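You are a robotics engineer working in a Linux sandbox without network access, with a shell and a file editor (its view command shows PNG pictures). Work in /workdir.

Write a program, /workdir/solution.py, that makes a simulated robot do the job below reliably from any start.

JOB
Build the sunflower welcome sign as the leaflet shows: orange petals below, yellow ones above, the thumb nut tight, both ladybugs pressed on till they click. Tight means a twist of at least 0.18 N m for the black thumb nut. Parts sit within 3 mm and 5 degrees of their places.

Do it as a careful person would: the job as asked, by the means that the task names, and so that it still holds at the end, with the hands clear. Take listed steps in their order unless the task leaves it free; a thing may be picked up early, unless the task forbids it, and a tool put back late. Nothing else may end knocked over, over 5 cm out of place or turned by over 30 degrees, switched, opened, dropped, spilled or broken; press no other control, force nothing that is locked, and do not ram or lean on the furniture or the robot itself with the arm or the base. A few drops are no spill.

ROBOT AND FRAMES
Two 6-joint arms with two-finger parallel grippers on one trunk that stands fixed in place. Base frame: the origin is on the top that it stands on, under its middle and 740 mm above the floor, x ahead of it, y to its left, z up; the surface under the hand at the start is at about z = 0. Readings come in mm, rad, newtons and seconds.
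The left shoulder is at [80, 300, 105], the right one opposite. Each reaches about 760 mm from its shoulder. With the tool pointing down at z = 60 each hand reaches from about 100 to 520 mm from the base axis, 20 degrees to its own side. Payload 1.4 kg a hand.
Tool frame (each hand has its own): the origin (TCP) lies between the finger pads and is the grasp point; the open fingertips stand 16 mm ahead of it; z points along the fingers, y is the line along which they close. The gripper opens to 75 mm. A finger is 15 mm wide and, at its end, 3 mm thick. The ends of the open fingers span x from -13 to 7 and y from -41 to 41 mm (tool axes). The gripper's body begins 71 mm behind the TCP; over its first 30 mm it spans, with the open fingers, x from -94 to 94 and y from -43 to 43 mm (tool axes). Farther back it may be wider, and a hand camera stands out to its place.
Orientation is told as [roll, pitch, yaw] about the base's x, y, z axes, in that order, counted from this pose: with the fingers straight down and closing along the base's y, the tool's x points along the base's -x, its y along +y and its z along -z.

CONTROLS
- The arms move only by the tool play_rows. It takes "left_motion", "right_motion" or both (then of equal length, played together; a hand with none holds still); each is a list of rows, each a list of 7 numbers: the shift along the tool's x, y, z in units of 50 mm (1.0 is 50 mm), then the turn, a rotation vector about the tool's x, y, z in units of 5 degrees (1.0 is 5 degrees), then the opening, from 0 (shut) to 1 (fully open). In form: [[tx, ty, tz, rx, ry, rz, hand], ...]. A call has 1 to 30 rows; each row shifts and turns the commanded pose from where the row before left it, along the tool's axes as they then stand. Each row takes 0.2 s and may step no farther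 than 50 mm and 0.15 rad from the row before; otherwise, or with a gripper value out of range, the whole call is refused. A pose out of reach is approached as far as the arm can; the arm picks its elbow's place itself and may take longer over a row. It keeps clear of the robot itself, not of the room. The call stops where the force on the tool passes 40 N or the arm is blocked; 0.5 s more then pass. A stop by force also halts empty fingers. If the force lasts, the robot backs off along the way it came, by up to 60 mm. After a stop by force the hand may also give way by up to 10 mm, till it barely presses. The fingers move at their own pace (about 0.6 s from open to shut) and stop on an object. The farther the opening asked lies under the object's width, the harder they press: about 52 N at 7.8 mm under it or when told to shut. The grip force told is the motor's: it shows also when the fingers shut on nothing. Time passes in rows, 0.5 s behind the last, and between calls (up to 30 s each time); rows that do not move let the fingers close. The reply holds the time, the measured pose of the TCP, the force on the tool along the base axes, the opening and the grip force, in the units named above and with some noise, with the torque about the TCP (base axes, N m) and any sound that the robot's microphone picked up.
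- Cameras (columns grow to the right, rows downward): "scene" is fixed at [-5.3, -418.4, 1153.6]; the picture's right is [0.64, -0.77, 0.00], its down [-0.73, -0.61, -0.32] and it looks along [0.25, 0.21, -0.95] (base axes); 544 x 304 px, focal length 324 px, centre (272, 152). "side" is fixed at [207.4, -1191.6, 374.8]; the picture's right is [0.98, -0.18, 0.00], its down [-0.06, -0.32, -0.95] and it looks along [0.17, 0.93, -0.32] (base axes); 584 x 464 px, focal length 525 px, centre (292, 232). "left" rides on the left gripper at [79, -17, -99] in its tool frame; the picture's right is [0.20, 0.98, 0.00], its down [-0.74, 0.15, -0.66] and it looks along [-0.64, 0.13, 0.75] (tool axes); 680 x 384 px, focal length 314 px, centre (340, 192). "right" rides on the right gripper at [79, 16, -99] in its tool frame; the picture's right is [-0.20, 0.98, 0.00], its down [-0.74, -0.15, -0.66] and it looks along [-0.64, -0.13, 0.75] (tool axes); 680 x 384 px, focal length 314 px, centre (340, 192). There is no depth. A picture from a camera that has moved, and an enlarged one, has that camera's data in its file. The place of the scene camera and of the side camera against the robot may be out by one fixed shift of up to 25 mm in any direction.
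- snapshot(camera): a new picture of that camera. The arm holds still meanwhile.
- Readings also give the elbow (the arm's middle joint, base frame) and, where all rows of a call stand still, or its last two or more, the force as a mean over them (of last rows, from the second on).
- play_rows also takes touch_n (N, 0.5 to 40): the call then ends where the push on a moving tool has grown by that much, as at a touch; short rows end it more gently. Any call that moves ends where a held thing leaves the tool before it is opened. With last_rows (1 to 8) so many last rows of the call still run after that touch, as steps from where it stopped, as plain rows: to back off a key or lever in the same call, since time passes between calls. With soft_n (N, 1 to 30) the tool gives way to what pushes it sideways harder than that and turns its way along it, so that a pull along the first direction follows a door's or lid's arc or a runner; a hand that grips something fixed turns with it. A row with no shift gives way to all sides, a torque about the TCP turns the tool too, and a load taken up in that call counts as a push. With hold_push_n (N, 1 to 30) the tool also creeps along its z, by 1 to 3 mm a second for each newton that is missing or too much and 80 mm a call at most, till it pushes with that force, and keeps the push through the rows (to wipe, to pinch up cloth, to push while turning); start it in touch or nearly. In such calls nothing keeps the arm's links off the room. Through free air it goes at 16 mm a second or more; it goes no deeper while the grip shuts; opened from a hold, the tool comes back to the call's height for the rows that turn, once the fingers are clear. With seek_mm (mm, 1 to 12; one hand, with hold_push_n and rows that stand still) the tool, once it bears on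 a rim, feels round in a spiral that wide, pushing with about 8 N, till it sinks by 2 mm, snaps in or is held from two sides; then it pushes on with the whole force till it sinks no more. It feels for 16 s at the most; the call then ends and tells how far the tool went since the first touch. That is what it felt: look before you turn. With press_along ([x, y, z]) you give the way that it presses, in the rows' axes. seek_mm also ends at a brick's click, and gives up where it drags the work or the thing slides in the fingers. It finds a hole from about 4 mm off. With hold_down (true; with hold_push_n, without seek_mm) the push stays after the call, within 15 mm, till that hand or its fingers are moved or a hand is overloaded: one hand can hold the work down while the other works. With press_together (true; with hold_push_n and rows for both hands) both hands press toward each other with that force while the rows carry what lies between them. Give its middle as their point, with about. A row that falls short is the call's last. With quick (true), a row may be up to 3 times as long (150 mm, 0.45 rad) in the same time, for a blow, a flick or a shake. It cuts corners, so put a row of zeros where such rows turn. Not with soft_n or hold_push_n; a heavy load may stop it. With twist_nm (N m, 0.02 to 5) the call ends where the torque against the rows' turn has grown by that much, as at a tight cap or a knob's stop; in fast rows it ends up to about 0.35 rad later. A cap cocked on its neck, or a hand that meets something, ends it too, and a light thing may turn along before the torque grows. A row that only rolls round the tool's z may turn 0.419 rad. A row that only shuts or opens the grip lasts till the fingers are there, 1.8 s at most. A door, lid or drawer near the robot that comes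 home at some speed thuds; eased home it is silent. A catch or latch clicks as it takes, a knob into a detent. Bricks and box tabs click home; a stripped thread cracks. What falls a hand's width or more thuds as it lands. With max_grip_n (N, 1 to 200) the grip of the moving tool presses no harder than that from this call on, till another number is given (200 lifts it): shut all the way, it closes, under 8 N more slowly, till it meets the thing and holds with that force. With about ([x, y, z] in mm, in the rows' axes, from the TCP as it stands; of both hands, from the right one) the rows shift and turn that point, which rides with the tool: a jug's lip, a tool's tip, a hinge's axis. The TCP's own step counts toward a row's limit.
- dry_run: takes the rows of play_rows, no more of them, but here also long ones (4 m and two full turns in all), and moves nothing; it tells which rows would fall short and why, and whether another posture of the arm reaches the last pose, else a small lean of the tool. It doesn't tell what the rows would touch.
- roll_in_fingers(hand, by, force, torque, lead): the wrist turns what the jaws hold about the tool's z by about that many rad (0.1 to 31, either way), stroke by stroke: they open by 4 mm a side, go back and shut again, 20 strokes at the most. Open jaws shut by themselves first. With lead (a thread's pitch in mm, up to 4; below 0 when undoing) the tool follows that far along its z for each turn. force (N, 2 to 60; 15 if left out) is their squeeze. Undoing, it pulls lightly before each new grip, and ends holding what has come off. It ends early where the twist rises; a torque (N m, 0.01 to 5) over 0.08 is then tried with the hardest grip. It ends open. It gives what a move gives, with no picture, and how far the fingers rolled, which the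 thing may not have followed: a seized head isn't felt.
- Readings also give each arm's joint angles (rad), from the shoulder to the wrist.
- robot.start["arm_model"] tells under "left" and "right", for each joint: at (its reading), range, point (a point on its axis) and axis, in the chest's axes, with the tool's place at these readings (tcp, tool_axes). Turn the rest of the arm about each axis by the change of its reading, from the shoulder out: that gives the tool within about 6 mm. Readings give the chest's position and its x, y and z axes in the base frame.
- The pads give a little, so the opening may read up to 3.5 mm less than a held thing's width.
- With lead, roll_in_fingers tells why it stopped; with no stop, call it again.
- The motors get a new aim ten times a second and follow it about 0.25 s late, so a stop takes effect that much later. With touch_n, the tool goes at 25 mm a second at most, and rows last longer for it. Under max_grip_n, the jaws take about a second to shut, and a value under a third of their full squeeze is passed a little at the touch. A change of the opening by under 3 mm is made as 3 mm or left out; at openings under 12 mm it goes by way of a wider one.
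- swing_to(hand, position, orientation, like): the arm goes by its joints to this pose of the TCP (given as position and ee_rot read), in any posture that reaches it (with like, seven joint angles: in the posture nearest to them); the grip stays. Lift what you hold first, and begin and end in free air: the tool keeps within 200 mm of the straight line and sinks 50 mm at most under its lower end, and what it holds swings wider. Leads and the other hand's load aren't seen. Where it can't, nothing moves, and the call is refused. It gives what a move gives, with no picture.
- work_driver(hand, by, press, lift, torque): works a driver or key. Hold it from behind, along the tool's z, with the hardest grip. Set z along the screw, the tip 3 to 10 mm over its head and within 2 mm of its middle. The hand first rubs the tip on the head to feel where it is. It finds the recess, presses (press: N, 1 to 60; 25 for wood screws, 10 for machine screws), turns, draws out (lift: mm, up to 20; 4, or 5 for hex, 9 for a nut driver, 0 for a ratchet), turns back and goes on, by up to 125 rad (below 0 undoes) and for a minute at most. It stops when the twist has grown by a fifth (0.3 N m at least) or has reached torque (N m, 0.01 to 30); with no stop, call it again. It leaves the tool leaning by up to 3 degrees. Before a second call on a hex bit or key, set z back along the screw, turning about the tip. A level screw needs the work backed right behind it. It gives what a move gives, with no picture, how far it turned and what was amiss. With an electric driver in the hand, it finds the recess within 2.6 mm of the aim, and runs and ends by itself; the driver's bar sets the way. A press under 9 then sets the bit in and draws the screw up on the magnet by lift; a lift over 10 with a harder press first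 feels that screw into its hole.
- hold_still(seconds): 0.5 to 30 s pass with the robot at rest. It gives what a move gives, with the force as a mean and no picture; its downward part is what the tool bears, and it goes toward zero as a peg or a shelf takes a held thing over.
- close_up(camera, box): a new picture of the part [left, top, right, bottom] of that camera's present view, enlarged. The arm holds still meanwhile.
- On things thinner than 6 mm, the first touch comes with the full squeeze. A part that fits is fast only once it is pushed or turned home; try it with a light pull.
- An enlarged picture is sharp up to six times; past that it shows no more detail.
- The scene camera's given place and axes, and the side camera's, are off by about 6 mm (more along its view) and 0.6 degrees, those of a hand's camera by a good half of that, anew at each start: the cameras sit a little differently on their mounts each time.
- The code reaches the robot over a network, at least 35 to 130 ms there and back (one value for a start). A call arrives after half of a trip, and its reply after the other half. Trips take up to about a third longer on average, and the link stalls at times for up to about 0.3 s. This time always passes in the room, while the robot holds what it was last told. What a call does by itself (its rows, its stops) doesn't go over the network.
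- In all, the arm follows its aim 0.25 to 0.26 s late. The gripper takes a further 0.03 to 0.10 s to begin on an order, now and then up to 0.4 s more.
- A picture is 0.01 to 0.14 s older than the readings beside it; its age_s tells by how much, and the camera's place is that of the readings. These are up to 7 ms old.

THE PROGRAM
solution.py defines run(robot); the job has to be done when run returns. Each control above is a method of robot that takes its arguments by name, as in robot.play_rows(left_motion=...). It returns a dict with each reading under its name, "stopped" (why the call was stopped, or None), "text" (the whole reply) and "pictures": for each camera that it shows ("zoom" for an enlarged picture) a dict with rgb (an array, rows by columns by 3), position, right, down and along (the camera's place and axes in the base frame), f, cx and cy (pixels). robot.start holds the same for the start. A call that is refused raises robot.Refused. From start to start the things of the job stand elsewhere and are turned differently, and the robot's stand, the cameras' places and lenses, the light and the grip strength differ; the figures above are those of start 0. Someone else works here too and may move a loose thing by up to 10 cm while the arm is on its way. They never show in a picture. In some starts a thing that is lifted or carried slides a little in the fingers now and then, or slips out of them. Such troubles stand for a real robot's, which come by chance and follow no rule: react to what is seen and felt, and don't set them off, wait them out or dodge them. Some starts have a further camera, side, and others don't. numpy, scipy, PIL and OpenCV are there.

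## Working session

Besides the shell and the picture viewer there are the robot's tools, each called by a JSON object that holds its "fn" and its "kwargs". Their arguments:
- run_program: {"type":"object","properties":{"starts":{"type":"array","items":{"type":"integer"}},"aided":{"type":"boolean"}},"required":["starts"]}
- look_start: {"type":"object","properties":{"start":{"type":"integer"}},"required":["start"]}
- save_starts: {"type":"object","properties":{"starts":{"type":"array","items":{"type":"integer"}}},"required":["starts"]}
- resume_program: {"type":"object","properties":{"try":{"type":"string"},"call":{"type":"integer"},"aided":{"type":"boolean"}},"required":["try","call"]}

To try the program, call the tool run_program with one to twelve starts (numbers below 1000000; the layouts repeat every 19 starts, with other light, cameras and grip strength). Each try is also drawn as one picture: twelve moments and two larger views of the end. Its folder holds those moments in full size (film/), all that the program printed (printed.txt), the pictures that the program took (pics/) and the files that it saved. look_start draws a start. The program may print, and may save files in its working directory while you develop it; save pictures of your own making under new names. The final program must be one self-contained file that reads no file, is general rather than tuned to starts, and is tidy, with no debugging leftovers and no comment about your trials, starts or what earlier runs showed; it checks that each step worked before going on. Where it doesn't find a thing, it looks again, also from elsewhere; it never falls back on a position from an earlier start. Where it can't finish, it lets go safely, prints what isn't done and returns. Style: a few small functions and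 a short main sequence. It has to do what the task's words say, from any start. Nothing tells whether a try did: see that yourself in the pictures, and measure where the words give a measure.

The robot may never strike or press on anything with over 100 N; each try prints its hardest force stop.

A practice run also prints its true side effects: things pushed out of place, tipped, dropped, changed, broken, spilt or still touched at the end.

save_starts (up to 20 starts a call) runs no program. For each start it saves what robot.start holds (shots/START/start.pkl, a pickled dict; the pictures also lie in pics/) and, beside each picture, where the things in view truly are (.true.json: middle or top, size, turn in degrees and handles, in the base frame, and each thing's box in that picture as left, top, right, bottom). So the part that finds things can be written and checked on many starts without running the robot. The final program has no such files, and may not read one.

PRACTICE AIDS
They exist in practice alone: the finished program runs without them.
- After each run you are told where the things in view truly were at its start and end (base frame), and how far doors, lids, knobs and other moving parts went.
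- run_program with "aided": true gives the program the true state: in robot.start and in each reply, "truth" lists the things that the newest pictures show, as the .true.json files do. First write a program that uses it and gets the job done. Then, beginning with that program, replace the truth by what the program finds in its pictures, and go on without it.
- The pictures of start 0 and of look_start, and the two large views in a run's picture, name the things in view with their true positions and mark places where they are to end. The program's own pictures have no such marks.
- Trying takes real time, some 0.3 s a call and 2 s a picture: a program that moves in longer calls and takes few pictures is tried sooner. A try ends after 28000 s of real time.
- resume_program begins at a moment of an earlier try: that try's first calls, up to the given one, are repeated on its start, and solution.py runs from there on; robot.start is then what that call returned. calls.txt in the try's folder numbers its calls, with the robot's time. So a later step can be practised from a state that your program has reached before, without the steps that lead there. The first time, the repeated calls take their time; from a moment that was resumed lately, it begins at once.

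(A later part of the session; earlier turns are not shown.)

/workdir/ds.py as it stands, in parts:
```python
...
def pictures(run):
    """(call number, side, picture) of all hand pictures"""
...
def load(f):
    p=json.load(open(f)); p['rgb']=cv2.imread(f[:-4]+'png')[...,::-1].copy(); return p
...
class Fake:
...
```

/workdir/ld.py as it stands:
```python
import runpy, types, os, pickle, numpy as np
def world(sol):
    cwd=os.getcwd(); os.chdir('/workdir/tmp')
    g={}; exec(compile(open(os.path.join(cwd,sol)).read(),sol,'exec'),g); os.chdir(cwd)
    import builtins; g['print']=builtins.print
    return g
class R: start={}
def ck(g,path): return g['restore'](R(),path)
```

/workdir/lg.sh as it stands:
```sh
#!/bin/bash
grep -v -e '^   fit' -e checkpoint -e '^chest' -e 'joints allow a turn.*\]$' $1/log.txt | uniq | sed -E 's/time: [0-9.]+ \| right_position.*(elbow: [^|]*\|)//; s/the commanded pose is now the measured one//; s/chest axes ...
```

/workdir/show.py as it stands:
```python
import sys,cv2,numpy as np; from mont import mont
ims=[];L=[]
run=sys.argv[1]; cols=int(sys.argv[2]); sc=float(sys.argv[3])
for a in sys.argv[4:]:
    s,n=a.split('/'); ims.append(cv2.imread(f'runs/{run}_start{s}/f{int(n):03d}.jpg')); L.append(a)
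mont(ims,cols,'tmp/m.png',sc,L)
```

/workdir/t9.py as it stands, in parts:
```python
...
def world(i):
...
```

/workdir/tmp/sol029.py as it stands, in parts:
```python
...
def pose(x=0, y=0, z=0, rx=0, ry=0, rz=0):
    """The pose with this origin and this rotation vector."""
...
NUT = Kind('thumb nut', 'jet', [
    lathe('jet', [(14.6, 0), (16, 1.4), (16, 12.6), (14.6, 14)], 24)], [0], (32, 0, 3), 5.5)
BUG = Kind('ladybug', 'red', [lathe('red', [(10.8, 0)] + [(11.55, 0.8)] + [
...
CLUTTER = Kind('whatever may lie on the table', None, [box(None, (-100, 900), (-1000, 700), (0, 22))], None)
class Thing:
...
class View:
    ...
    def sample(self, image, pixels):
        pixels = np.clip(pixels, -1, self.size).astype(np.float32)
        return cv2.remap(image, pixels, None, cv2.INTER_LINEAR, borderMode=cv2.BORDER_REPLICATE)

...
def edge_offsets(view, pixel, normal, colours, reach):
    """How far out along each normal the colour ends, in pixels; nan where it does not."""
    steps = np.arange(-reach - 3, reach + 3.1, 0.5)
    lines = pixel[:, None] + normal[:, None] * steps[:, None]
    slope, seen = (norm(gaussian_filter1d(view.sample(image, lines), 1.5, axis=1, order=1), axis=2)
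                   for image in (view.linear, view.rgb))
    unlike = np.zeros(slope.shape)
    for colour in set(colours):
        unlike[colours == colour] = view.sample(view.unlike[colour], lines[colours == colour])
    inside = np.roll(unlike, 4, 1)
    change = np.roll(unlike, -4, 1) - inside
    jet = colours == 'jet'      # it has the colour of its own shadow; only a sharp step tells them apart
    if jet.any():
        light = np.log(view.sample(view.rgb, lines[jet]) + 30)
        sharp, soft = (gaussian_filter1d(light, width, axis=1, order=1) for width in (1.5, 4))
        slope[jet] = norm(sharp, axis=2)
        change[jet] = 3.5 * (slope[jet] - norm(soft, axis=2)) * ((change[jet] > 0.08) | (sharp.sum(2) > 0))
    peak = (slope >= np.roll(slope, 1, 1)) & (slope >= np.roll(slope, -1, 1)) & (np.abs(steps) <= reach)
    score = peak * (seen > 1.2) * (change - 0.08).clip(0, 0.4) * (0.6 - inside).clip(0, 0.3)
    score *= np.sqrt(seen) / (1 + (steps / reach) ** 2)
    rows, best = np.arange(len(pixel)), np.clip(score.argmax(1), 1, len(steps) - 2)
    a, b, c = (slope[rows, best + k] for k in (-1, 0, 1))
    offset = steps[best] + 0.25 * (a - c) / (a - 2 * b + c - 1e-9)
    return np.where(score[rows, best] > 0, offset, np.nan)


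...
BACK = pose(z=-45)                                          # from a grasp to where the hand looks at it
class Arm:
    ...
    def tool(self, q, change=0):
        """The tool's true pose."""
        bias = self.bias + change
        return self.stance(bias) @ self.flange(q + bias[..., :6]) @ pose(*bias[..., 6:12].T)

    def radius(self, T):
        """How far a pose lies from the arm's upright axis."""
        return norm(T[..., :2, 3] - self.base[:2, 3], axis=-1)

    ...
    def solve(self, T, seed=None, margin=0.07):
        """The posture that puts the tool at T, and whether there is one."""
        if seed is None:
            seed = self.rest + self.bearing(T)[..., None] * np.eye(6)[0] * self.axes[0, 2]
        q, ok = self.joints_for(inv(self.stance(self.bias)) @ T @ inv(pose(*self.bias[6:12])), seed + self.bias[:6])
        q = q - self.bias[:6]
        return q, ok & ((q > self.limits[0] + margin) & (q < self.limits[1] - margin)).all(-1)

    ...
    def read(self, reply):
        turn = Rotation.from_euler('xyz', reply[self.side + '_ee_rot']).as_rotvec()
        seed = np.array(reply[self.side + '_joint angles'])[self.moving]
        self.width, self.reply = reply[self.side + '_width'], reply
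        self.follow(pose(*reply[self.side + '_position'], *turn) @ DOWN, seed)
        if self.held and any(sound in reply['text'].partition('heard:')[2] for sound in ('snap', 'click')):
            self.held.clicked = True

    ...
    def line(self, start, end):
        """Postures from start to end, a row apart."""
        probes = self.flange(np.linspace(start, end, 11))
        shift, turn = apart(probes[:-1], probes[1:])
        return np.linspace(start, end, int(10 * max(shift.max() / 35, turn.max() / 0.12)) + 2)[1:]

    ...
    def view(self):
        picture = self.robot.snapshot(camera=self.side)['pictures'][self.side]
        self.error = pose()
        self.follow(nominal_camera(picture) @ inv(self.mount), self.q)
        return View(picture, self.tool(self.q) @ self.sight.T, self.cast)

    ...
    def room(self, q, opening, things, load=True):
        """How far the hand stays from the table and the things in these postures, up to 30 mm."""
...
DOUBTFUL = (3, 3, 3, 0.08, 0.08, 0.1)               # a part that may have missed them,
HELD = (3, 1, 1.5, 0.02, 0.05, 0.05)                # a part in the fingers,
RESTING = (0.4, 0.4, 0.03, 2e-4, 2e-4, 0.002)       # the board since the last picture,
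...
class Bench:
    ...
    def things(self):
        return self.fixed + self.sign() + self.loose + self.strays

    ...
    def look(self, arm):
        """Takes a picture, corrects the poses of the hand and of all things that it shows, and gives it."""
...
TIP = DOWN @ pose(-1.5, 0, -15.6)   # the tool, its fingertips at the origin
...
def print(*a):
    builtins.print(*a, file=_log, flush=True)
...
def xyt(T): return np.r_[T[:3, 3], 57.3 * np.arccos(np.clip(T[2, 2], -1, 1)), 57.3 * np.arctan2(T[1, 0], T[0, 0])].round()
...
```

View /workdir/tmp/m.png

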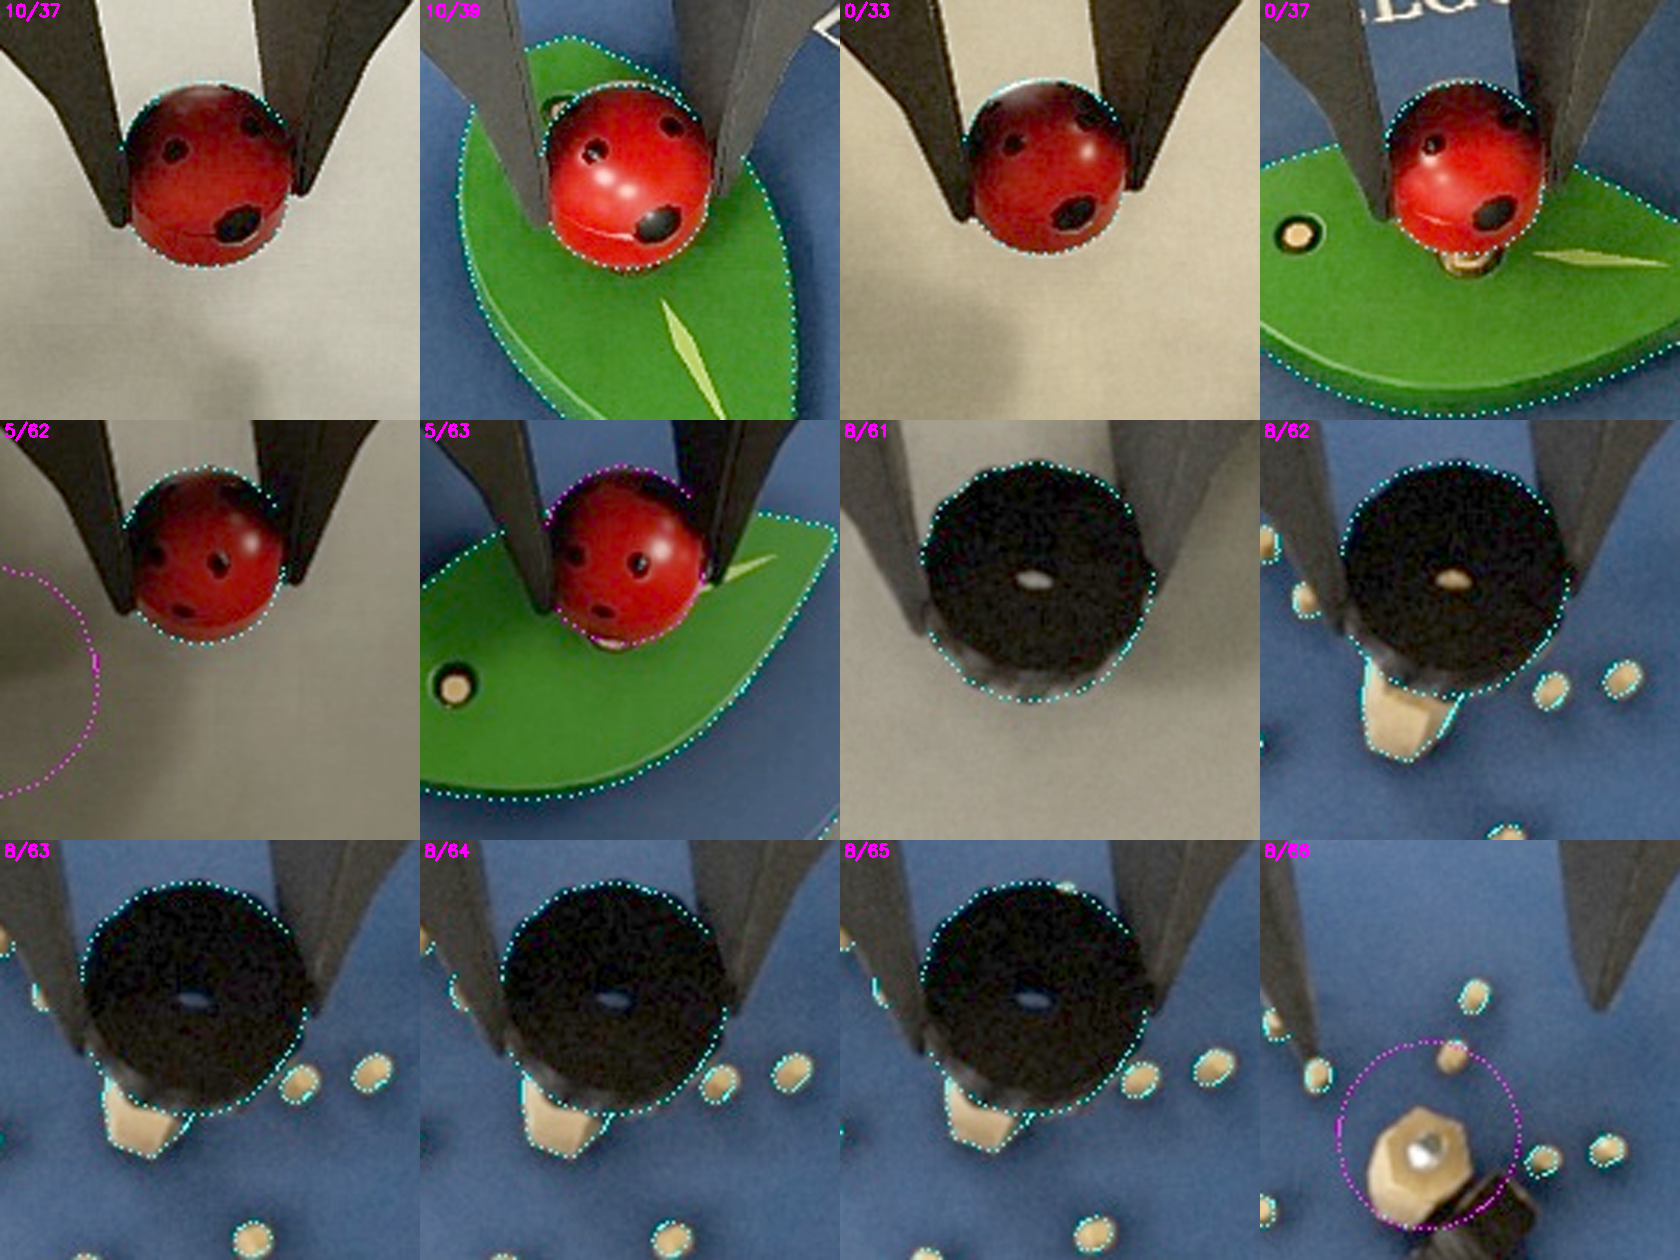

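```bash
cd /workdir; for s in 0 2 4 5 8 10 13 18 7 9 14; do [ -d runs/029_start$s ] || continue; echo "== $s"; grep -E -e '^ladybug|^thumb' -e '  seat' -e ' end ' -e 'light' -e 'Trying' -e '    down' runs/029_start$s/log.txt | awk '/^ladybug|^thumb/{on=1} /^leaf/{on=0} on' | cut -c1-130 | sed -E 's/ +/ /g' | head -32; done 2>&1 | head -190
```

```text
== 0
ladybug right cost 1.0 [ 307. -433. 0. 0. -0.] r 280 grip [ 0. 0. 2. 0. -120.] open 34 t 343.1
 seat [ 417. -329. 28. 0. -148.] grip [ 0. -0. 4. 1. -120.] 0.64 t 374.1
 light 2.6 [0.4 0.1 5.9 0.4 0.4 0.1] [-0.2, -0.4, -0.6] False
 light 2 [ 0.3 -0.5 4.8 0.1 0.1 0. ] [-0.6, 0.6, 1.3] False
 end [-0.3 -0.5 -2.8 -0.1 0. 0.2] [-2.4, 0.2, -2.7] True
ladybug right cost 3.0 [ 459. -646. 0. 0. -0.] r 528 grip [ 1. -1. 4. 23. -30.] open 34 t 442.2
 seat [ 412. -189. 28. 0. 62.] grip [ -0. 0. 5. 23. -30.] 0.9 t 476.8
 light 2.6 [ 3.1 1. 5.9 -0.1 -0.1 0.1] [0.3, 0.6, 0.3] False
Trying again: row 1 steps farther than a row can; nothing moved
 seat [ 413. -189. 27. 0. 32.] grip [ -1. 1. 5. 25. -30.] 0.83 t 512.7
 light 2.6 [ 1.8 2.5 5.6 -0.1 -0.3 -0. ] [-0.3, -0.8, 1.7] False
Trying again: row 1 steps farther than a row can; nothing moved
 seat [ 413. -190. 27. 0. 92.] grip [ -1. 1. 5. 26. -31.] 0.95 t 546.5
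 light 2.6 [ 0.4 -0.9 4.6 -0.1 -0.1 0.2] [-1.1, 0.3, -0.8] False
 end [ 0.5 -0.9 -1.3 0.1 0.2 0.2] [0.6, 0.5, -2.6] True
thumb nut right cost 1.5 [ 196. -520. 0. 0. 0.] r 258 grip [ 0. 0. 3. 0. -150.] open 43 t 613.7
 seat [ 249. -265. 72. 0. 152.] grip [ -1. -1. 3. 1. -150.] 0.91 t 648.2
 down True [ 0.8 0.2 0.1 0.2 -0.2 0.2] [0.3, 0.1, -0.7]
== 2
thumb nut right cost 1.7 [ 472. -555. -0. 0. 0.] r 484 grip [ 1. -0. 4. 11. -30.] open 43 t 65.0
 seat [ 337. -266. 72. 0. 30.] grip [ 0. 0. 3. 11. -30.] 0.87 t 102.1
 down True [ 0.4 1.2 -0.5 0.2 -0.3 -0.2] [0.4, 0.9, 1.7]
 seat [ 264. -428. 16. 0. -110.] grip [-6. -0. 4. 12. 1.] 0.93 t 547.6
 down True [ 0.6 0.1 0.2 0.1 -0.1 -0. ] [-0.4, -0.2, 1.5]
Trying again: the fingers did not get the leaf
Trying again: the robot is in its own way
Trying again: the robot is in its own way
 seat [ 404. -433. 16. 0. -74.] grip [-6. -0. 3. 11. -0.] 0.94 t 798.9
 down True [ 0.6 -0.5 1.4 0. -0. 0.1] [1.5, 0.2, 2.3]
ladybug right cost 1.5 [ 226. -755. -0. 0. -0.] r 484 grip [ 0. -1. 3. 11. -60.] open 34 t 840.4
 seat [ 264. -427. 28. 0. 28.] grip [ -0. 0. 4. 13. -60.] 0.93 t 875.7
 light 2.6 [ 2.4 -2.4 6.9 -0.2 -0.1 -0.1] [-0.3, 0.9, 1.6] False
 light 2 [ 1.4 -0.5 3. 0.2 0.2 -0.1] [-0.7, 0.3, -0.6] False
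 end [ 0.5 -0.5 -0.9 -0.2 -0. -0.2] [-0.1, 0.0, -1.9] True
ladybug right cost 3.0 [ 544. -515. -0. 0. 0.] r 529 grip [ 1. -1. 4. 23. -30.] open 34 t 930.1
 seat [ 404. -433. 27. 0. -2.] grip [ -0. 1. 5. 24. -30.] 0.93 t 967.8
 light 2.6 [-1.1 -1.6 6.3 -0.1 -0.4 0.2] [-0.2, 0.3, 0.2] False
Trying again: row 1 steps farther than a row can; nothing moved
 seat [ 403. -432. 27. 0. -2.] grip [ -0. 0. 5. 25. -30.] 0.98 t 1002.9
 light 2.6 [ 1.8 -1.7 4.9 0. -0. 0.1] [0.1, 0.2, 0.2] False
 end [ 1.3 -0.9 -0.9 0.1 0.2 0. ] [1.3, -1.8, -1.2] True
== 4
thumb nut right cost 0.9 [ 121. -689. -0. 0. 0.] r 393 grip [ 0. 0. 3. 0. 180.] open 43 t 65.4
 seat [ 307. -256. 72. 0. 151.] grip [ 0. -0. 4. 1. -180.] 0.89 t 106.2
 down True [ 0.6 0.3 -0.2 -0. 0.2 -0.1] [-0.1, -0.1, 0.5]
 seat [ 236. -421. 16. 0. -108.] grip [-4. -0. 2. 12. 0.] 0.93 t 568.3
 down True [ 0.3 -0.2 0.2 -0. -0.1 -0.1] [0.3, -0.3, 0.9]
Trying again: the hand does not get right above the leaf
Trying again: the fingers did not get the leaf
Trying again: the hand does not get right above the leaf
Trying again: the leaf is not where it was
 seat [ 374. -421. 16. 0. -72.] grip [-6. 0. 3. 11. -0.] 0.97 t 849.7
 down True [-1.1 -0.2 0.6 -0.2 -0.1 -0.6] [-1.2, -0.3, 0.0]
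ladybug right cost 0.9 [ 461. -454. -0. 0. 0.] r 429 grip [ 0. 0. 2. 0. -120.] open 34 t 939.5
 seat [ 234. -420. 27. 0. 180.] grip [ -0. -0. 3. 0. -120.] 0.61 t 969.7
 light 2.6 [ 2.8 -0.7 6.4 0. 0.3 -0.1] [0.0, 0.7, 1.4] False
 light 2 [ 3.2 -0.4 6.1 0. 0. 0.2] [-1.8, 1.3, 1.6] False
 light 1.4 [ 1.8 -1.4 6.5 -0.1 -0. 0.2] [0.4, -0.8, 2.3] False
 light 0.8 [ 2.9 -0.4 6.3 -0. -0.3 -0.2] [-0.2, 0.1, 1.0] False
 light 0 [ 1.4 0.2 6. -0. -0.3 -0.1] [-0.9, 0.8, 3.2] False
 light -0.8 [ 0.2 -0.2 6.3 -0. -0.1 -0.1] [-1.4, 0.1, 2.5] False
 light 2.6 [ 0.1 0.9 5.6 0.1 -0.5 0.1] [0.3, -0.4, 2.5] False
 light 2 [-0.7 1. 5.5 0. -0.1 0.1] [0.0, 0.1, 0.3] False
 light 1.4 [-1.6 1.2 5.9 -0.1 0.1 0.1] [0.2, 0.2, 1.9] False
 light 0.8 [ 0.7 0.4 5.5 -0. -0.2 -0. ] [0.8, 0.4, 0.6] False
 light 0 [ 1.5 -0.3 5.4 0. -0.1 0. ] [-0.1, 1.1, 1.1] False
 light -0.8 [ 1. 0.2 5.5 0.2 -0.1 -0. ] [-0.2, 1.2, 1.8] False
Trying again: the ladybug does not go down
== 5
thumb nut right cost 2.1 [ 522. -519. -0. 0. 0.] r 510 grip [-0. -1. 4. 9. 90.] open 43 t 69.3
 seat [ 293. -267. 72. 0. 33.] grip [-0. -0. 3. 8. 90.] 0.78 t 111.9
 down True [-0.6 0.4 -0.8 0.1 0.1 0.1] [0.5, -0.3, 0.5]
Trying again: the board is not where it was
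 seat [ 276. -448. 16. 0. -99.] grip [-5. -0. 1. 0. 0.] 0.88 t 695.0
 down True [-0.3 0.4 0.3 0.3 -0. -0. ] [1.3, -0.4, -0.5]
 seat [ 153. -384. 16. 0. -135.] grip [-5. 0. 3. 1. -0.] 0.87 t 822.6
 down True [-0.3 0.6 0.4 0. 0.3 0. ] [-0.9, -1.1, 3.5]
ladybug right cost 0.9 [ 274. -582. -0. 0. 0.] r 354 grip [ 0. 0. 2. 0. -150.] open 34 t 863.4
 seat [ 277. -448. 27. 0. 123.] grip [ 2. 1. 5. 2. -150.] 0.65 t 894.4
 light 2.6 [-1.7 -2. 5.4 0. -0. 0.1] [1.4, -0.9, 0.6] False
 end [-0.9 -0.5 -2.4 0.1 -0.4 0. ] [1.0, -0.8, -1.6] True
ladybug right cost 7.3 [ 541. -428. 0. 0. -0.] r 497 grip [ 1. 1. 3. 16. -120.] open 34 t 932.6
 seat [ 153. -384. 27. 0. 63.] grip [ 1. 1. 4. 16. -120.] 0.63 t 977.5
Trying again: the ladybug does not show in the fingers
== 8
ladybug right cost 0.9 [ 242. -652. -0. 0. 0.] r 396 grip [-0. 0. 2. 0. 30.] open 34 t 409.6
 seat [ 236. -438. 28. 0. 32.] grip [-0. 0. 4. 0. 30.] 0.9 t 440.7
 light 2.6 [ 1. 0.5 3.1 0.4 0.5 -0.1] [-0.8, 0.4, -0.4] False
 end [ 0.2 0.8 -2.1 0.4 0.1 -0.2] [0.1, 0.1, -4.6] True
ladybug right cost 3.5 [ 547. -714. -0. 0. -0.] r 639 grip [ 2. -2. 6. 46. -43.] open 34 t 483.2
 seat [ 375. -434. 27. 0. 31.] grip [ 3. -3. 8. 46. -43.] 0.77 t 530.5
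 light 2.6 [ 2.7 -1.4 7.5 -0.5 -0.3 -0.2] [-0.9, -0.4, 0.8] False
Trying again: stopped in row 4 (right hand): the arm was blocked; the commanded pose is now the measured one
 seat [ 375. -434. 27. 0. 32.] grip [ 4. -3. 8. 47. -43.] 0.77 t 590.4
 light 2.6 [-1.3 -0.6 7.4 -0.6 -0.3 0. ] [-0.6, 0.9, 0.5] False
Trying again: stopped in row 4 (right hand): the arm was blocked; the commanded pose is now the measured one
ladybug right cost 1.4 [ 114. -666. 0. 0. 14.] r 370 grip [ 0. 0. 2. 0. -90.] open 34 t 688.5
 seat [ 375. -434. 27. 0. 121.] grip [ 0. 1. 4. 1. -90.] 0.72 t 718.2
 light 2.6 [-1. 3. 4.8 -0.1 0. -0.2] [-2.4, 0.8, -0.3] False
 light 2 [-2.4 0.5 5.2 -0.1 0.1 0.1] [-0.2, 0.3, -0.4] False
 light 1.4 [-1.9 0.4 5.2 -0.3 0.1 -0. ] [-0.2, 0.0, -0.2] False
 light 0.8 [-0.2 0.6 4.6 0. 0.1 -0. ] [-1.1, 0.5, 0.2] False
 end [-0.3 -0.7 -2.9 0.2 -0. 0.1] [0.5, 0.5, -1.1] True
thumb nut right cost 2.4 [ 525. -519. -0. 0. 0.] r 513 grip [-0. -1. 4. 16. 90.] open 43 t 803.8
 seat [ 300. -270. 72. 0. 32.] grip [-0. -0. 5. 17. 89.] 0.65 t 832.5
 down True [-0. -1.3 2.3 -0.5 0.2 0.1] [0.4, 1.0, 2.5]
Trying again: the thumb nut may not sit right
== 10
ladybug right cost 0.9 [ 336. -562. -0. 0. -0.] r 381 grip [ 0. 0. 2. 0. -150.] open 34 t 427.1
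 seat [ 251. -431. 27. 0. -151.] grip [ -1. -1. 4. 0. -150.] 0.73 t 458.9
 light 2.6 [ 3.4 -1.6 6. -0.1 -0.1 -0.3] [-0.3, 0.4, 2.0] False
 light 2 [ 1.3 -0.7 5.9 0. 0.1 -0.1] [-1.6, 0.4, 0.8] False
 light 1.4 [ 0.8 -0.5 6.1 0.1 0. -0.2] [0.0, -0.4, 1.8] False
 light 0.8 [ 1.2 -0.2 6. -0. -0.1 -0.1] [-0.2, 0.2, 0.6] False
 light 0 [ 1. -0.2 5.9 0.2 -0.1 -0.2] [-0.3, -0.4, 2.7] False
 light -0.8 [ 0.4 -0.4 5.8 0.1 -0.1 -0.1] [-0.3, -0.5, 1.7] False
 light 2.6 [-2.8 0.3 2.7 -0.1 -0.1 0.1] [-0.4, 0.6, -0.8] False
 end [-0.9 -1. -2.7 -0.4 -0.1 0.2] [0.4, 0.6, -4.2] True
ladybug right cost 3.2 [ 552. -533. -0. 0. 0.] r 544 grip [ 1. 1. 3. 16. -150.] open 34 t 676.3
 seat [ 390. -434. 27. 0. -121.] grip [ -2. -1. 5. 16. -150.] 0.71 t 707.1
 light 2.6 [-1.4 1.4 3.2 0. 0. 0. ] [0.1, 0.1, -0.6] False
 end [-2.2 1.2 0.2 -0. 0.1 0.5] [1.3, -0.2, 0.0] True
thumb nut right cost 1.0 [ 246. -658. 0. 0. -0.] r 403 grip [-0. 0. 3. 0. 30.] open 43 t 755.1
 seat [ 322. -266. 73. 0. -121.] grip [-1. -0. 3. 1. 30.] 0.79 t 783.8
 down True [ 0.3 -1.2 -0.4 -0.4 -0.2 -0.3] [0.6, 0.1, 0.0]
== 13
thumb nut right cost 1.4 [ 498. -330. 0. 0. -0.] r 439 grip [ 1. 0. 4. 11. 0.] open 43 t 62.6
 seat [ 292. -181. 72. 0. 28.] grip [ 1. 0. 4. 11. -0.] 0.93 t 98.1
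 down True [ 0.5 -0.9 -1. 0.1 -0.2 -0.2] [-1.9, -0.2, -0.4]
 seat [ 292. -363. 16. 0. -94.] grip [ -6. 0. 3. 1. 180.] 0.91 t 588.6
 down True [-1. 0.4 0.1 0.3 -0. 0.6] [-0.4, 0.4, 0.5]
Trying again: the leaf is not where it was
 seat [ 163. -309. 16. 0. -130.] grip [ -3. -0. 5. 20. 180.] 0.7 t 756.8
Trying again: the robot is in its own way
 seat [ 164. -311. 16. 0. -130.] grip [ -6. -0. 3. 9. 180.] 0.98 t 820.5
 down False [-1.9 3.1 21. -0.5 -1.7 1.4] [0.1, -0.3, -0.3]
Trying again: the leaf does not get right above its place
Trying again: the hand does not get right above the leaf
Trying again: the hand does not get right above the leaf
== 18
ladybug right cost 2.4 [ 540. -487. 0. 0. 0.] r 514 grip [-0. -1. 3. 16. 90.] open 34 t 689.1
Trying again: the hand does not get right above the ladybug
ladybug right cost 3.7 [ 539. -486. 0. 0. -0.] r 514 grip [ 1. -1. 4. 23. -30.] open 34 t 721.4
 seat [ 230. -378. 28. 0. -91.] grip [ 0. -0. 5. 24. -30.] 0.91 t 765.0
 light 2.6 [ 2.2 -2.1 5.3 -0.2 -0.1 0.3] [-0.3, 0.5, 0.7] False
 end [-0.3 -2.1 -2.3 -0.7 0.4 0.3] [0.3, -1.6, -4.3] True
ladybug right cost 3.9 [ 537. -576. 0. 0. -0.] r 551 grip [-0. -2. 4. 23. 90.] open 34 t 828.1
 seat [ 232. -237. 28. 0. -1.] grip [-0. 3. 6. 24. 90.] 0.74 t 885.0
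 light 2.6 [-2.9 -5.2 7.5 -0.9 0.1 0.3] [-0.6, 0.9, 1.9] False
 light 2 [-2. -2.9 7.5 -0.6 0.2 0.2] [0.0, 0.3, 1.8] False
 light 1.4 [-2.4 -3.7 7.6 -0.8 0.2 0.1] [0.6, 0.0, 1.2] False
 light 0.8 [-2. -2.7 7.2 -0.5 0.1 0.1] [-0.9, -0.6, 1.1] False
 light 0 [-1.3 -1.9 7.5 -0.5 0.2 0.1] [-0.7, 0.6, 1.5] False
 end [ 1.7 3.1 -0.6 0.9 -0.4 -0.4] [-1.0, 1.6, -0.3] True
```

```bash
cd /workdir; cat > t35.py <<'E'
import sys; from ds import *
np.set_printoptions(precision=1,suppress=True,linewidth=200)
def cases(g,kinds):
    for s in (0,2,4,5,8,10,13,18):
        run=f'runs/029_start{s}'; P=list(pictures(run)); C=cks(run)
        for c,nxt in zip(C,C[1:]+[10**6]):
            b=ck(g,f'{run}/ck{c}.pkl'); arm=next((a for a in b.arms if a.held),None)
            if not arm or arm.held.kind.name not in kinds: continue
            prev=[p for p in P if p[0]<=c]
            k=[p for p in P if c<p[0]<=nxt]
            if len(k)<3 or c-prev[-1][0]>14 or c==prev[-1][0]: continue
            yield s,c,b,arm,k
if __name__=='__main__':
  g=world(sys.argv[1]); g['fit']=g['_fit']
  for s,c,b,arm,k in cases(g,sys.argv[2].split(',')):
    out=[g['twist'](arm.grip)[:3]]; sup=[]
    for _,a,f in k[:3]:
        p=load(f); arm.robot=Fake(p,arm.side)
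        arm.q=arm.solve(g['nominal_camera'](p)@np.linalg.inv(arm.mount))[0]
        g['look_at_load'](b,arm); out.append(g['twist'](arm.grip)[:3]); sup.append(arm.held.support)
    print(s,c,arm.held.kind.name[:3],'tilt',g['xyt'](np.linalg.inv(arm.grip)@np.linalg.inv(g['TIP']))[3],*out,np.round(np.array(sup)*100))
E
OMP_NUM_THREADS=1 python t35.py tmp/sol029.py "ladybug,thumb nut"
```

```text
0 154 lad tilt 1.0 [ 1.49  0.   17.98] [ 1.63 -0.16 19.24] [ 0.74 -0.49 21.07] [ 0.55 -0.53 21.35] [64. 72. 72.]
0 196 lad tilt 25.0 [ 2.  0. 20.] [ 2.85 -0.22 20.07] [ 2.43 -0.36 20.77] [ 2.31 -0.39 21.03] [90. 85. 79.]
0 211 lad tilt 26.0 [ 2.31 -0.39 21.03] [ 2.38 -0.46 20.92] [ 2.45 -0.57 21.04] [ 2.43 -0.62 21.07] [83. 96. 89.]
0 261 thu tilt 0.0 [ 2.07  0.   18.61] [ 2.18 -0.01 18.65] [ 2.21 -0.02 18.59] [ 2.21 -0.02 18.59] [76. 81. 17.]
2 63 thu tilt 11.0 [ 2.48 -0.   19.06] [ 2.33 -0.15 18.42] [ 2.34 -0.15 18.41] [ 2.39 -0.12 18.25] [87. 90. 90.]
2 329 lad tilt 12.0 [ 3.01  0.   19.54] [ 2.28 -0.12 20.01] [ 2.21 -0.16 20.22] [ 2.06 -0.17 20.33] [93. 76. 79.]
2 367 lad tilt 25.0 [ 3.56  0.   20.1 ] [ 3.08 -0.41 20.  ] [ 3.11 -0.28 19.89] [ 3.09 -0.39 20.03] [93. 91. 93.]
2 382 lad tilt 25.0 [ 3.09 -0.39 20.03] [ 3.26 -0.36 19.86] [ 3.25 -0.39 19.94] [ 3.28 -0.33 19.75] [98. 99. 96.]
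4 63 thu tilt 1.0 [ 1.38 -0.   19.31] [ 1.13 -0.09 19.49] [ 0.94 -0.03 19.39] [ 1.29  0.01 19.04] [89. 85. 81.]
4 351 lad tilt 1.0 [ 2.74  0.   18.67] [ 1.91 -0.12 18.91] [ 1.82 -0.09 19.16] [ 1.48 -0.17 19.82] [61. 71. 87.]
5 64 thu tilt 8.0 [ 0.7  -0.   19.71] [ 1.06 -0.14 18.25] [ 1.05 -0.18 18.27] [ 0.75 -0.25 18.53] [78. 71. 68.]
5 357 lad tilt 2.0 [ 1.69  0.   18.27] [ 0.03 -0.28 20.46] [ 0.35 -0.29 19.99] [ 0.1  -0.39 20.64] [65. 83. 73.]
8 177 lad tilt 1.0 [ 1.44 -0.   19.01] [ 1.49 -0.09 19.65] [ 1.14 -0.14 20.27] [ 0.8  -0.23 20.84] [90. 81. 88.]
8 209 lad tilt 47.0 [10.5  -0.19 17.9 ] [10.   -0.22 17.71] [10.27 -0.26 17.56] [10.26 -0.22 17.45] [77. 72. 71.]
8 231 lad tilt 47.0 [10.5  -0.26 17.31] [10.35 -0.14 17.38] [10.45 -0.12 17.31] [10.53 -0.17 17.21] [77. 76. 74.]
8 274 lad tilt 1.0 [ 1.69  0.   19.39] [ 0.66 -0.17 19.8 ] [ 0.47 -0.23 20.39] [-0.17 -0.39 21.57] [72. 79. 79.]
8 326 thu tilt 17.0 [-0.2 -0.  20. ] [-0.45  0.24 20.58] [-1.42  0.35 21.68] [-1.89  0.24 22.29] [65. 68. 68.]
10 184 lad tilt 0.0 [ 1.48  0.   18.44] [ 2.28 -0.17 19.39] [ 1.99 -0.26 20.06] [ 1.47 -0.39 21.03] [73. 86. 86.]
10 284 lad tilt 16.0 [ 0.53  0.   20.27] [ 2.09 -0.25 20.81] [ 2.46 -0.17 20.16] [ 2.4  -0.2  20.15] [71. 60. 75.]
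10 315 thu tilt 2.0 [ 1.78 -0.   19.74] [ 0.66 -0.27 18.92] [ 0.6  -0.31 18.99] [ 0.52 -0.2  19.03] [79. 81. 80.]
13 63 thu tilt 11.0 [ 2.79  0.   20.16] [ 3.09 -0.24 19.62] [ 3.21 -0.13 19.53] [ 3.17 -0.28 19.4 ] [93. 87. 93.]
18 301 lad tilt 25.0 [ 4.31  0.   19.87] [ 4.02 -0.22 20.33] [ 3.7  -0.34 21.12] [ 3.49 -0.39 21.42] [91. 69. 68.]
18 334 lad tilt 24.0 [-1.43 -0.   20.23] [ 2.01 -0.03 22.14] [ 2.38 -0.13 21.82] [ 2.56 -0.12 21.4 ] [74. 64. 62.]
```

```bash
cd /workdir; cat > t36.py <<'E'
import sys; from t35 import *
src=open('tmp/sol029.py').read()
def variant(name):
    s=src
    if 'e' in name:
        s=s.replace("jet = colours == 'jet'  ","jet = (colours == 'jet') | (colours == 'red')  ")
        s=s.replace("        slope[jet] = norm(sharp, axis=2)\n","        slope[jet] = norm(sharp, axis=2)\n        inside[jet] = np.minimum(inside[jet], np.roll(view.sample(view.unlike['jet'], lines[jet]), 4, 1))\n")
    if 'n' in name:
        s=s.replace("[(14.6, 0), (16, 1.4), (16, 12.6), (14.6, 14)]","[(14.4, 0), (15.7, 1.3), (15.7, 12.7), (14.4, 14)]")
    s=s.replace("HELD = (3, 1, 1.5,","HELD = (3, 3, 4,")
    open('tmp/v.py','w').write(s); g=world('tmp/v.py'); g['fit']=g['_fit']; return g
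for name in sys.argv[2:]:
  g=variant(name); R=[];S=[]
  for s,c,b,arm,k in cases(g,sys.argv[1].split(',')):
    if (s,c) in ((0,211),(2,382),(8,231)): continue
    g0=arm.grip; up=g0[:3,2]; r=[];sup=[]
    for _,a,f in k[:3 if (s,c)!=(0,261) else 2]:
        p=load(f); arm.robot=Fake(p,arm.side); arm.grip=g0
        arm.q=arm.solve(g['nominal_camera'](p)@np.linalg.inv(arm.mount))[0]
        b.look(arm); r.append((arm.grip-g0)[:3,3]@up); sup.append(arm.held.support)
    R+=r;S+=sup
    print(s,c,np.round(r,1),np.round(np.array(sup)*100).astype(int),end=' | ')
  print('\n',name,'mean',np.mean(R).round(2),'sd',np.std(R).round(2),'support',np.mean(S).round(2),np.min(S).round(2))
E
OMP_NUM_THREADS=1 python t36.py ladybug o e; OMP_NUM_THREADS=1 python t36.py "thumb nut" o n
```

```text
0 154 [-1.2 -2.9 -3.2] [62 72 72] | 0 196 [-0.3 -1.3 -1.4] [88 84 90] | 2 329 [-1.  -0.4 -0.5] [93 82 82] | 2 367 [0.  0.4 0.1] [93 91 94] | 4 351 [-0.3 -0.5 -2. ] [61 77 94] | 5 357 [-2.2 -0.7 -2.6] [65 82 73] | 8 177 [-1.  -1.8 -1.9] [90 79 88] | 8 209 [0.5 0.4 0.5] [77 67 66] | 8 274 [-0.5 -2.3 -2.9] [69 80 76] | 10 184 [-1.5 -2.  -2.9] [74 86 89] | 10 284 [-0.1  0.6  0.9] [69 60 64] | 18 301 [-0.6 -1.  -1. ] [92 71 66] | 18 334 [ 0.5 -0.2  0.1] [76 60 62] | 
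 o mean -0.92 sd 1.12 support 0.77 0.6
0 154 [-2.7 -0.9 -0.9] [92 95 89] | 0 196 [-1.7 -1.4 -1.1] [96 90 88] | 2 329 [-3.2 -3.9 -1.9] [95 87 76] | 2 367 [-1.6 -0.9 -0.2] [94 94 87] | 4 351 [-2.8 -0.2 -0.8] [85 89 97] | 5 357 [-1.8 -0.7 -1.5] [93 82 86] | 8 177 [-4.3 -0.6 -1. ] [91 88 84] | 8 209 [-0.2 -0.4 -0.2] [98 86 85] | 8 274 [-4.2 -0.9 -1.3] [91 85 89] | 10 184 [-2.4 -0.7 -1.6] [93 88 96] | 10 284 [-3.   1.7  1.2] [75 93 93] | 18 301 [-2.7 -1.7 -2.7] [97 75 81] | 18 334 [-4.7  1.4  2.3] [100  89  74] | 
 e mean -1.39 sd 1.56 support 0.89 0.74
0 261 [-0.1  0.1] [79 81] | 2 63 [0.8 0.9 1. ] [86 90 88] | 4 63 [-0.6 -0.1  0.2] [91 85 83] | 5 64 [1.6 1.2 1. ] [74 70 60] | 8 326 [-2.3 -1.8 -1.9] [64 65 74] | 10 315 [1.5 1.2 1.4] [79 80 80] | 13 63 [0.7 0.5 0.6] [93 85 93] | 
 o mean 0.29 sd 1.12 support 0.8 0.6
0 261 [1.1 0.8] [72 79] | 2 63 [1.4 1.6 1.7] [78 82 86] | 4 63 [0.1 0.3 0.4] [86 85 83] | 5 64 [2.4 2.6 2.5] [70 64 64] | 8 326 [-1.  -0.4 -0.8] [67 73 71] | 10 315 [2.2 2.4 2. ] [81 83 75] | 13 63 [1.3 1.4 1.5] [89 90 89] | 
 n mean 1.18 sd 1.07 support 0.78 0.64
```

```bash
cd /workdir; bash lg.sh runs/029_start1 230 | tail -22; ls runs/029_start1/*.pkl | sed 's/.*ck//' | sort -n | tr '\n' ' '; tail -30 runs/029_start1/calls.txt | cut -c1-150
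```

```text
Trying again: the robot is in its own way
 ferry [ 259. 54. 0. 0. -159.] grip [ 0. -2. 14. 45. -81.] 0.84 t 598.8
Trying again: the robot is in its own way
 ferry [270. 26. 0. 0. 56.] grip [ 0. -3. 14. 45. -81.] 0.79 t 598.8
Trying again: the robot is in its own way
 ferry [299. -20. 0. 0. 114.] grip [ 0. -3. 14. 45. -81.] 0.82 t 598.8
Trying again: the robot is in its own way
 ferry [208. -33. 0. 0. 127.] grip [ 0. -3. 14. 45. -81.] 0.82 t 598.8
Trying again: the robot is in its own way
 ferry [236. -29. 0. 0. 59.] grip [ 0. -3. 14. 45. -81.] 0.83 t 598.8
Trying again: the robot is in its own way
 ferry [381. -55. 0. 0. 113.] grip [ 0. -3. 14. 45. -81.] 0.81 t 598.8
Trying again: the robot is in its own way
 ferry [294. 26. 0. 0. 113.] grip [ 0. -3. 14. 45. -80.] 0.81 t 598.8
Trying again: the robot is in its own way
 ferry [319. -42. 0. 0. 90.] grip [ 0. -3. 14. 44. -80.] 0.79 t 598.8
Trying again: the robot is in its own way
 ferry [292. 3. 0. 0. 125.] grip [ 0. -3. 14. 44. -80.] 0.81 t 598.8
Trying again: the robot is in its own way
 ferry [244. -33. 0. 0. 129.] grip [ 0. -3. 14. 44. -80.] 0.81 t 598.8
Trying again: the robot is in its own way
GAVE UP star plate
2.pkl 52.pkl 63.pkl 75.pkl 85.pkl 97.pkl 107.pkl 119.pkl 129.pkl 141.pkl 152.pkl 163.pkl 175.pkl 185.pkl 195.pkl 209.pkl 217.pkl 230.pkl 231.pkl 232.pkl 233.pkl 234.pkl 235.pkl 236.pkl 237.pkl 238.pkl 239.pkl 240.pkl 241.pkl 242.pkl 243.pkl 244.pkl 245.pkl 246.pkl 247.pkl 248.pkl 249.pkl 250.pkl 251.pkl 252.pkl 223 574.2 s play_rows
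224 578.2 s play_rows
225 582.2 s play_rows
226 587.0 s play_rows
227 591.0 s play_rows
228 595.0 s play_rows
229 596.4 s play_rows
230 598.8 s play_rows
231 598.9 s snapshot
232 613.3 s snapshot
233 627.6 s snapshot
234 641.0 s snapshot
235 655.1 s snapshot
236 668.4 s snapshot
237 681.7 s snapshot
238 694.8 s snapshot
239 709.4 s snapshot
240 722.7 s snapshot
241 735.3 s snapshot
242 747.8 s snapshot
243 760.5 s snapshot
244 772.5 s snapshot
245 784.3 s snapshot
246 796.5 s snapshot
247 808.8 s snapshot
248 819.5 s snapshot
249 833.9 s snapshot
250 846.6 s snapshot
251 860.1 s snapshot
252 873.9 s snapshot
```

```bash
cd /workdir; cat > t37.py <<'E'
from ds import *
np.set_printoptions(precision=2,suppress=True,linewidth=200)
g=world('tmp/sol029.py'); b=ck(g,'runs/029_start1/ck232.pkl'); globals().update({k:g[k] for k in 'pose xyt Thing CLUTTER TIP BACK inv apart'.split()})
arm=b.arms[0]; print(arm.q,arm.command,xyt(arm.tool(arm.q)@inv(TIP)),xyt(arm.held.T),arm.width)
for t in b.things(): print(t.kind.name,xyt(t.T),arm.room(arm.command,arm.width,[t]).round(1))
goal=arm.solve(pose(259,54,0,rz=np.radians(-159))@inv(arm.grip)@BACK)[0]
ends, tall = np.array([arm.command, goal]), b.things() + [Thing(CLUTTER, pose())]
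tools=arm.tool(ends); print('least',arm.room(ends, arm.width, b.things()))
for rise in (0, 20, 40, 65, 95, 130):
    above, ok = arm.solve(pose(z=rise) @ tools, ends)
    up, over = np.where(ok[:, None], above, ends - np.outer(rise / arm.radius(tools), np.eye(6)[1]))
    legs = [arm.line(arm.command, up), arm.line(up, over), arm.line(over, goal)]
    L=np.linspace(up, over, 4 * len(legs[1])); r=arm.room(L, arm.width, tall); k=r.argmin()
    print(rise,ok,r.min().round(1),k/len(L),[t.kind.name for t in tall if arm.room(L[k],arm.width,[t])<r.min()+.01], arm.room(np.vstack(legs), arm.width, b.things()).min().round(1))
E
OMP_NUM_THREADS=1 python t37.py; python show.py 029 2 1 1/$(ls runs/029_start1/f*.jpg | tail -1 | sed 's/.*f0*//; s/.jpg//')
```

```text
[-0.55  1.1   0.59  0.65  1.73  0.03] [-0.55  1.13  0.56  0.67  1.73  0.04] [ 607. -657.   42.   45.  -41.] [ 605. -656.   28.    0.   41.] 34.2
trunk [0. 0. 0. 0. 0.] 20.5
leaflet [ 550. -284.    0.    0.   -2.] 20.5
board [ 263. -309.    0.    0.  -92.] 20.5
orange petal [ 263. -322.   16.    0.  -91.] 20.5
orange petal [ 267. -183.   16.    0.   88.] 20.5
orange petal [ 325. -290.   16.    0.  -32.] 20.5
orange petal [ 326. -219.   16.    0.   29.] 20.5
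orange petal [ 205. -216.   16.    0.  148.] 20.5
orange petal [ 203. -286.   16.    0. -152.] 20.5
thumb nut [ 447. -466.   -0.    0.    0.] 20.5
yellow petal [383.  84.   0.   0. -80.] 20.5
seed disc [ 217. -584.    0.    0.   -0.] 20.5
ladybug [ 328. -649.   -0.    0.    0.] 20.5
ladybug [ 200. -694.   -0.    0.   -0.] 20.5
yellow petal [525.  -8.  -0.   0. 179.] 20.5
yellow petal [534.  83.   0.   0.  28.] 20.5
leaf [ 458. -582.    0.    0.  165.] 20.5
yellow petal [283. 219.  -0.   0. 175.] 20.5
yellow petal [ 173.  203.    0.    0. -100.] 20.5
yellow petal [127.  89.  -0.   0. 130.] 20.5
leaf [   3. -699.    0.    0.  161.] 20.5
least [20.49 30.  ]
0 [False  True] -57.8 0.25 ['leaflet'] -57.6
20 [False  True] -58.8 0.21296296296296297 ['leaflet'] -58.5
40 [False  True] -62.7 0.26851851851851855 ['leaflet'] -62.1
65 [False  True] -63.1 0.35185185185185186 ['leaflet'] -61.8
95 [False  True] -53.0 0.35185185185185186 ['leaflet'] -53.0
130 [False  True] -41.2 0.2962962962962963 ['leaflet'] -40.4
```

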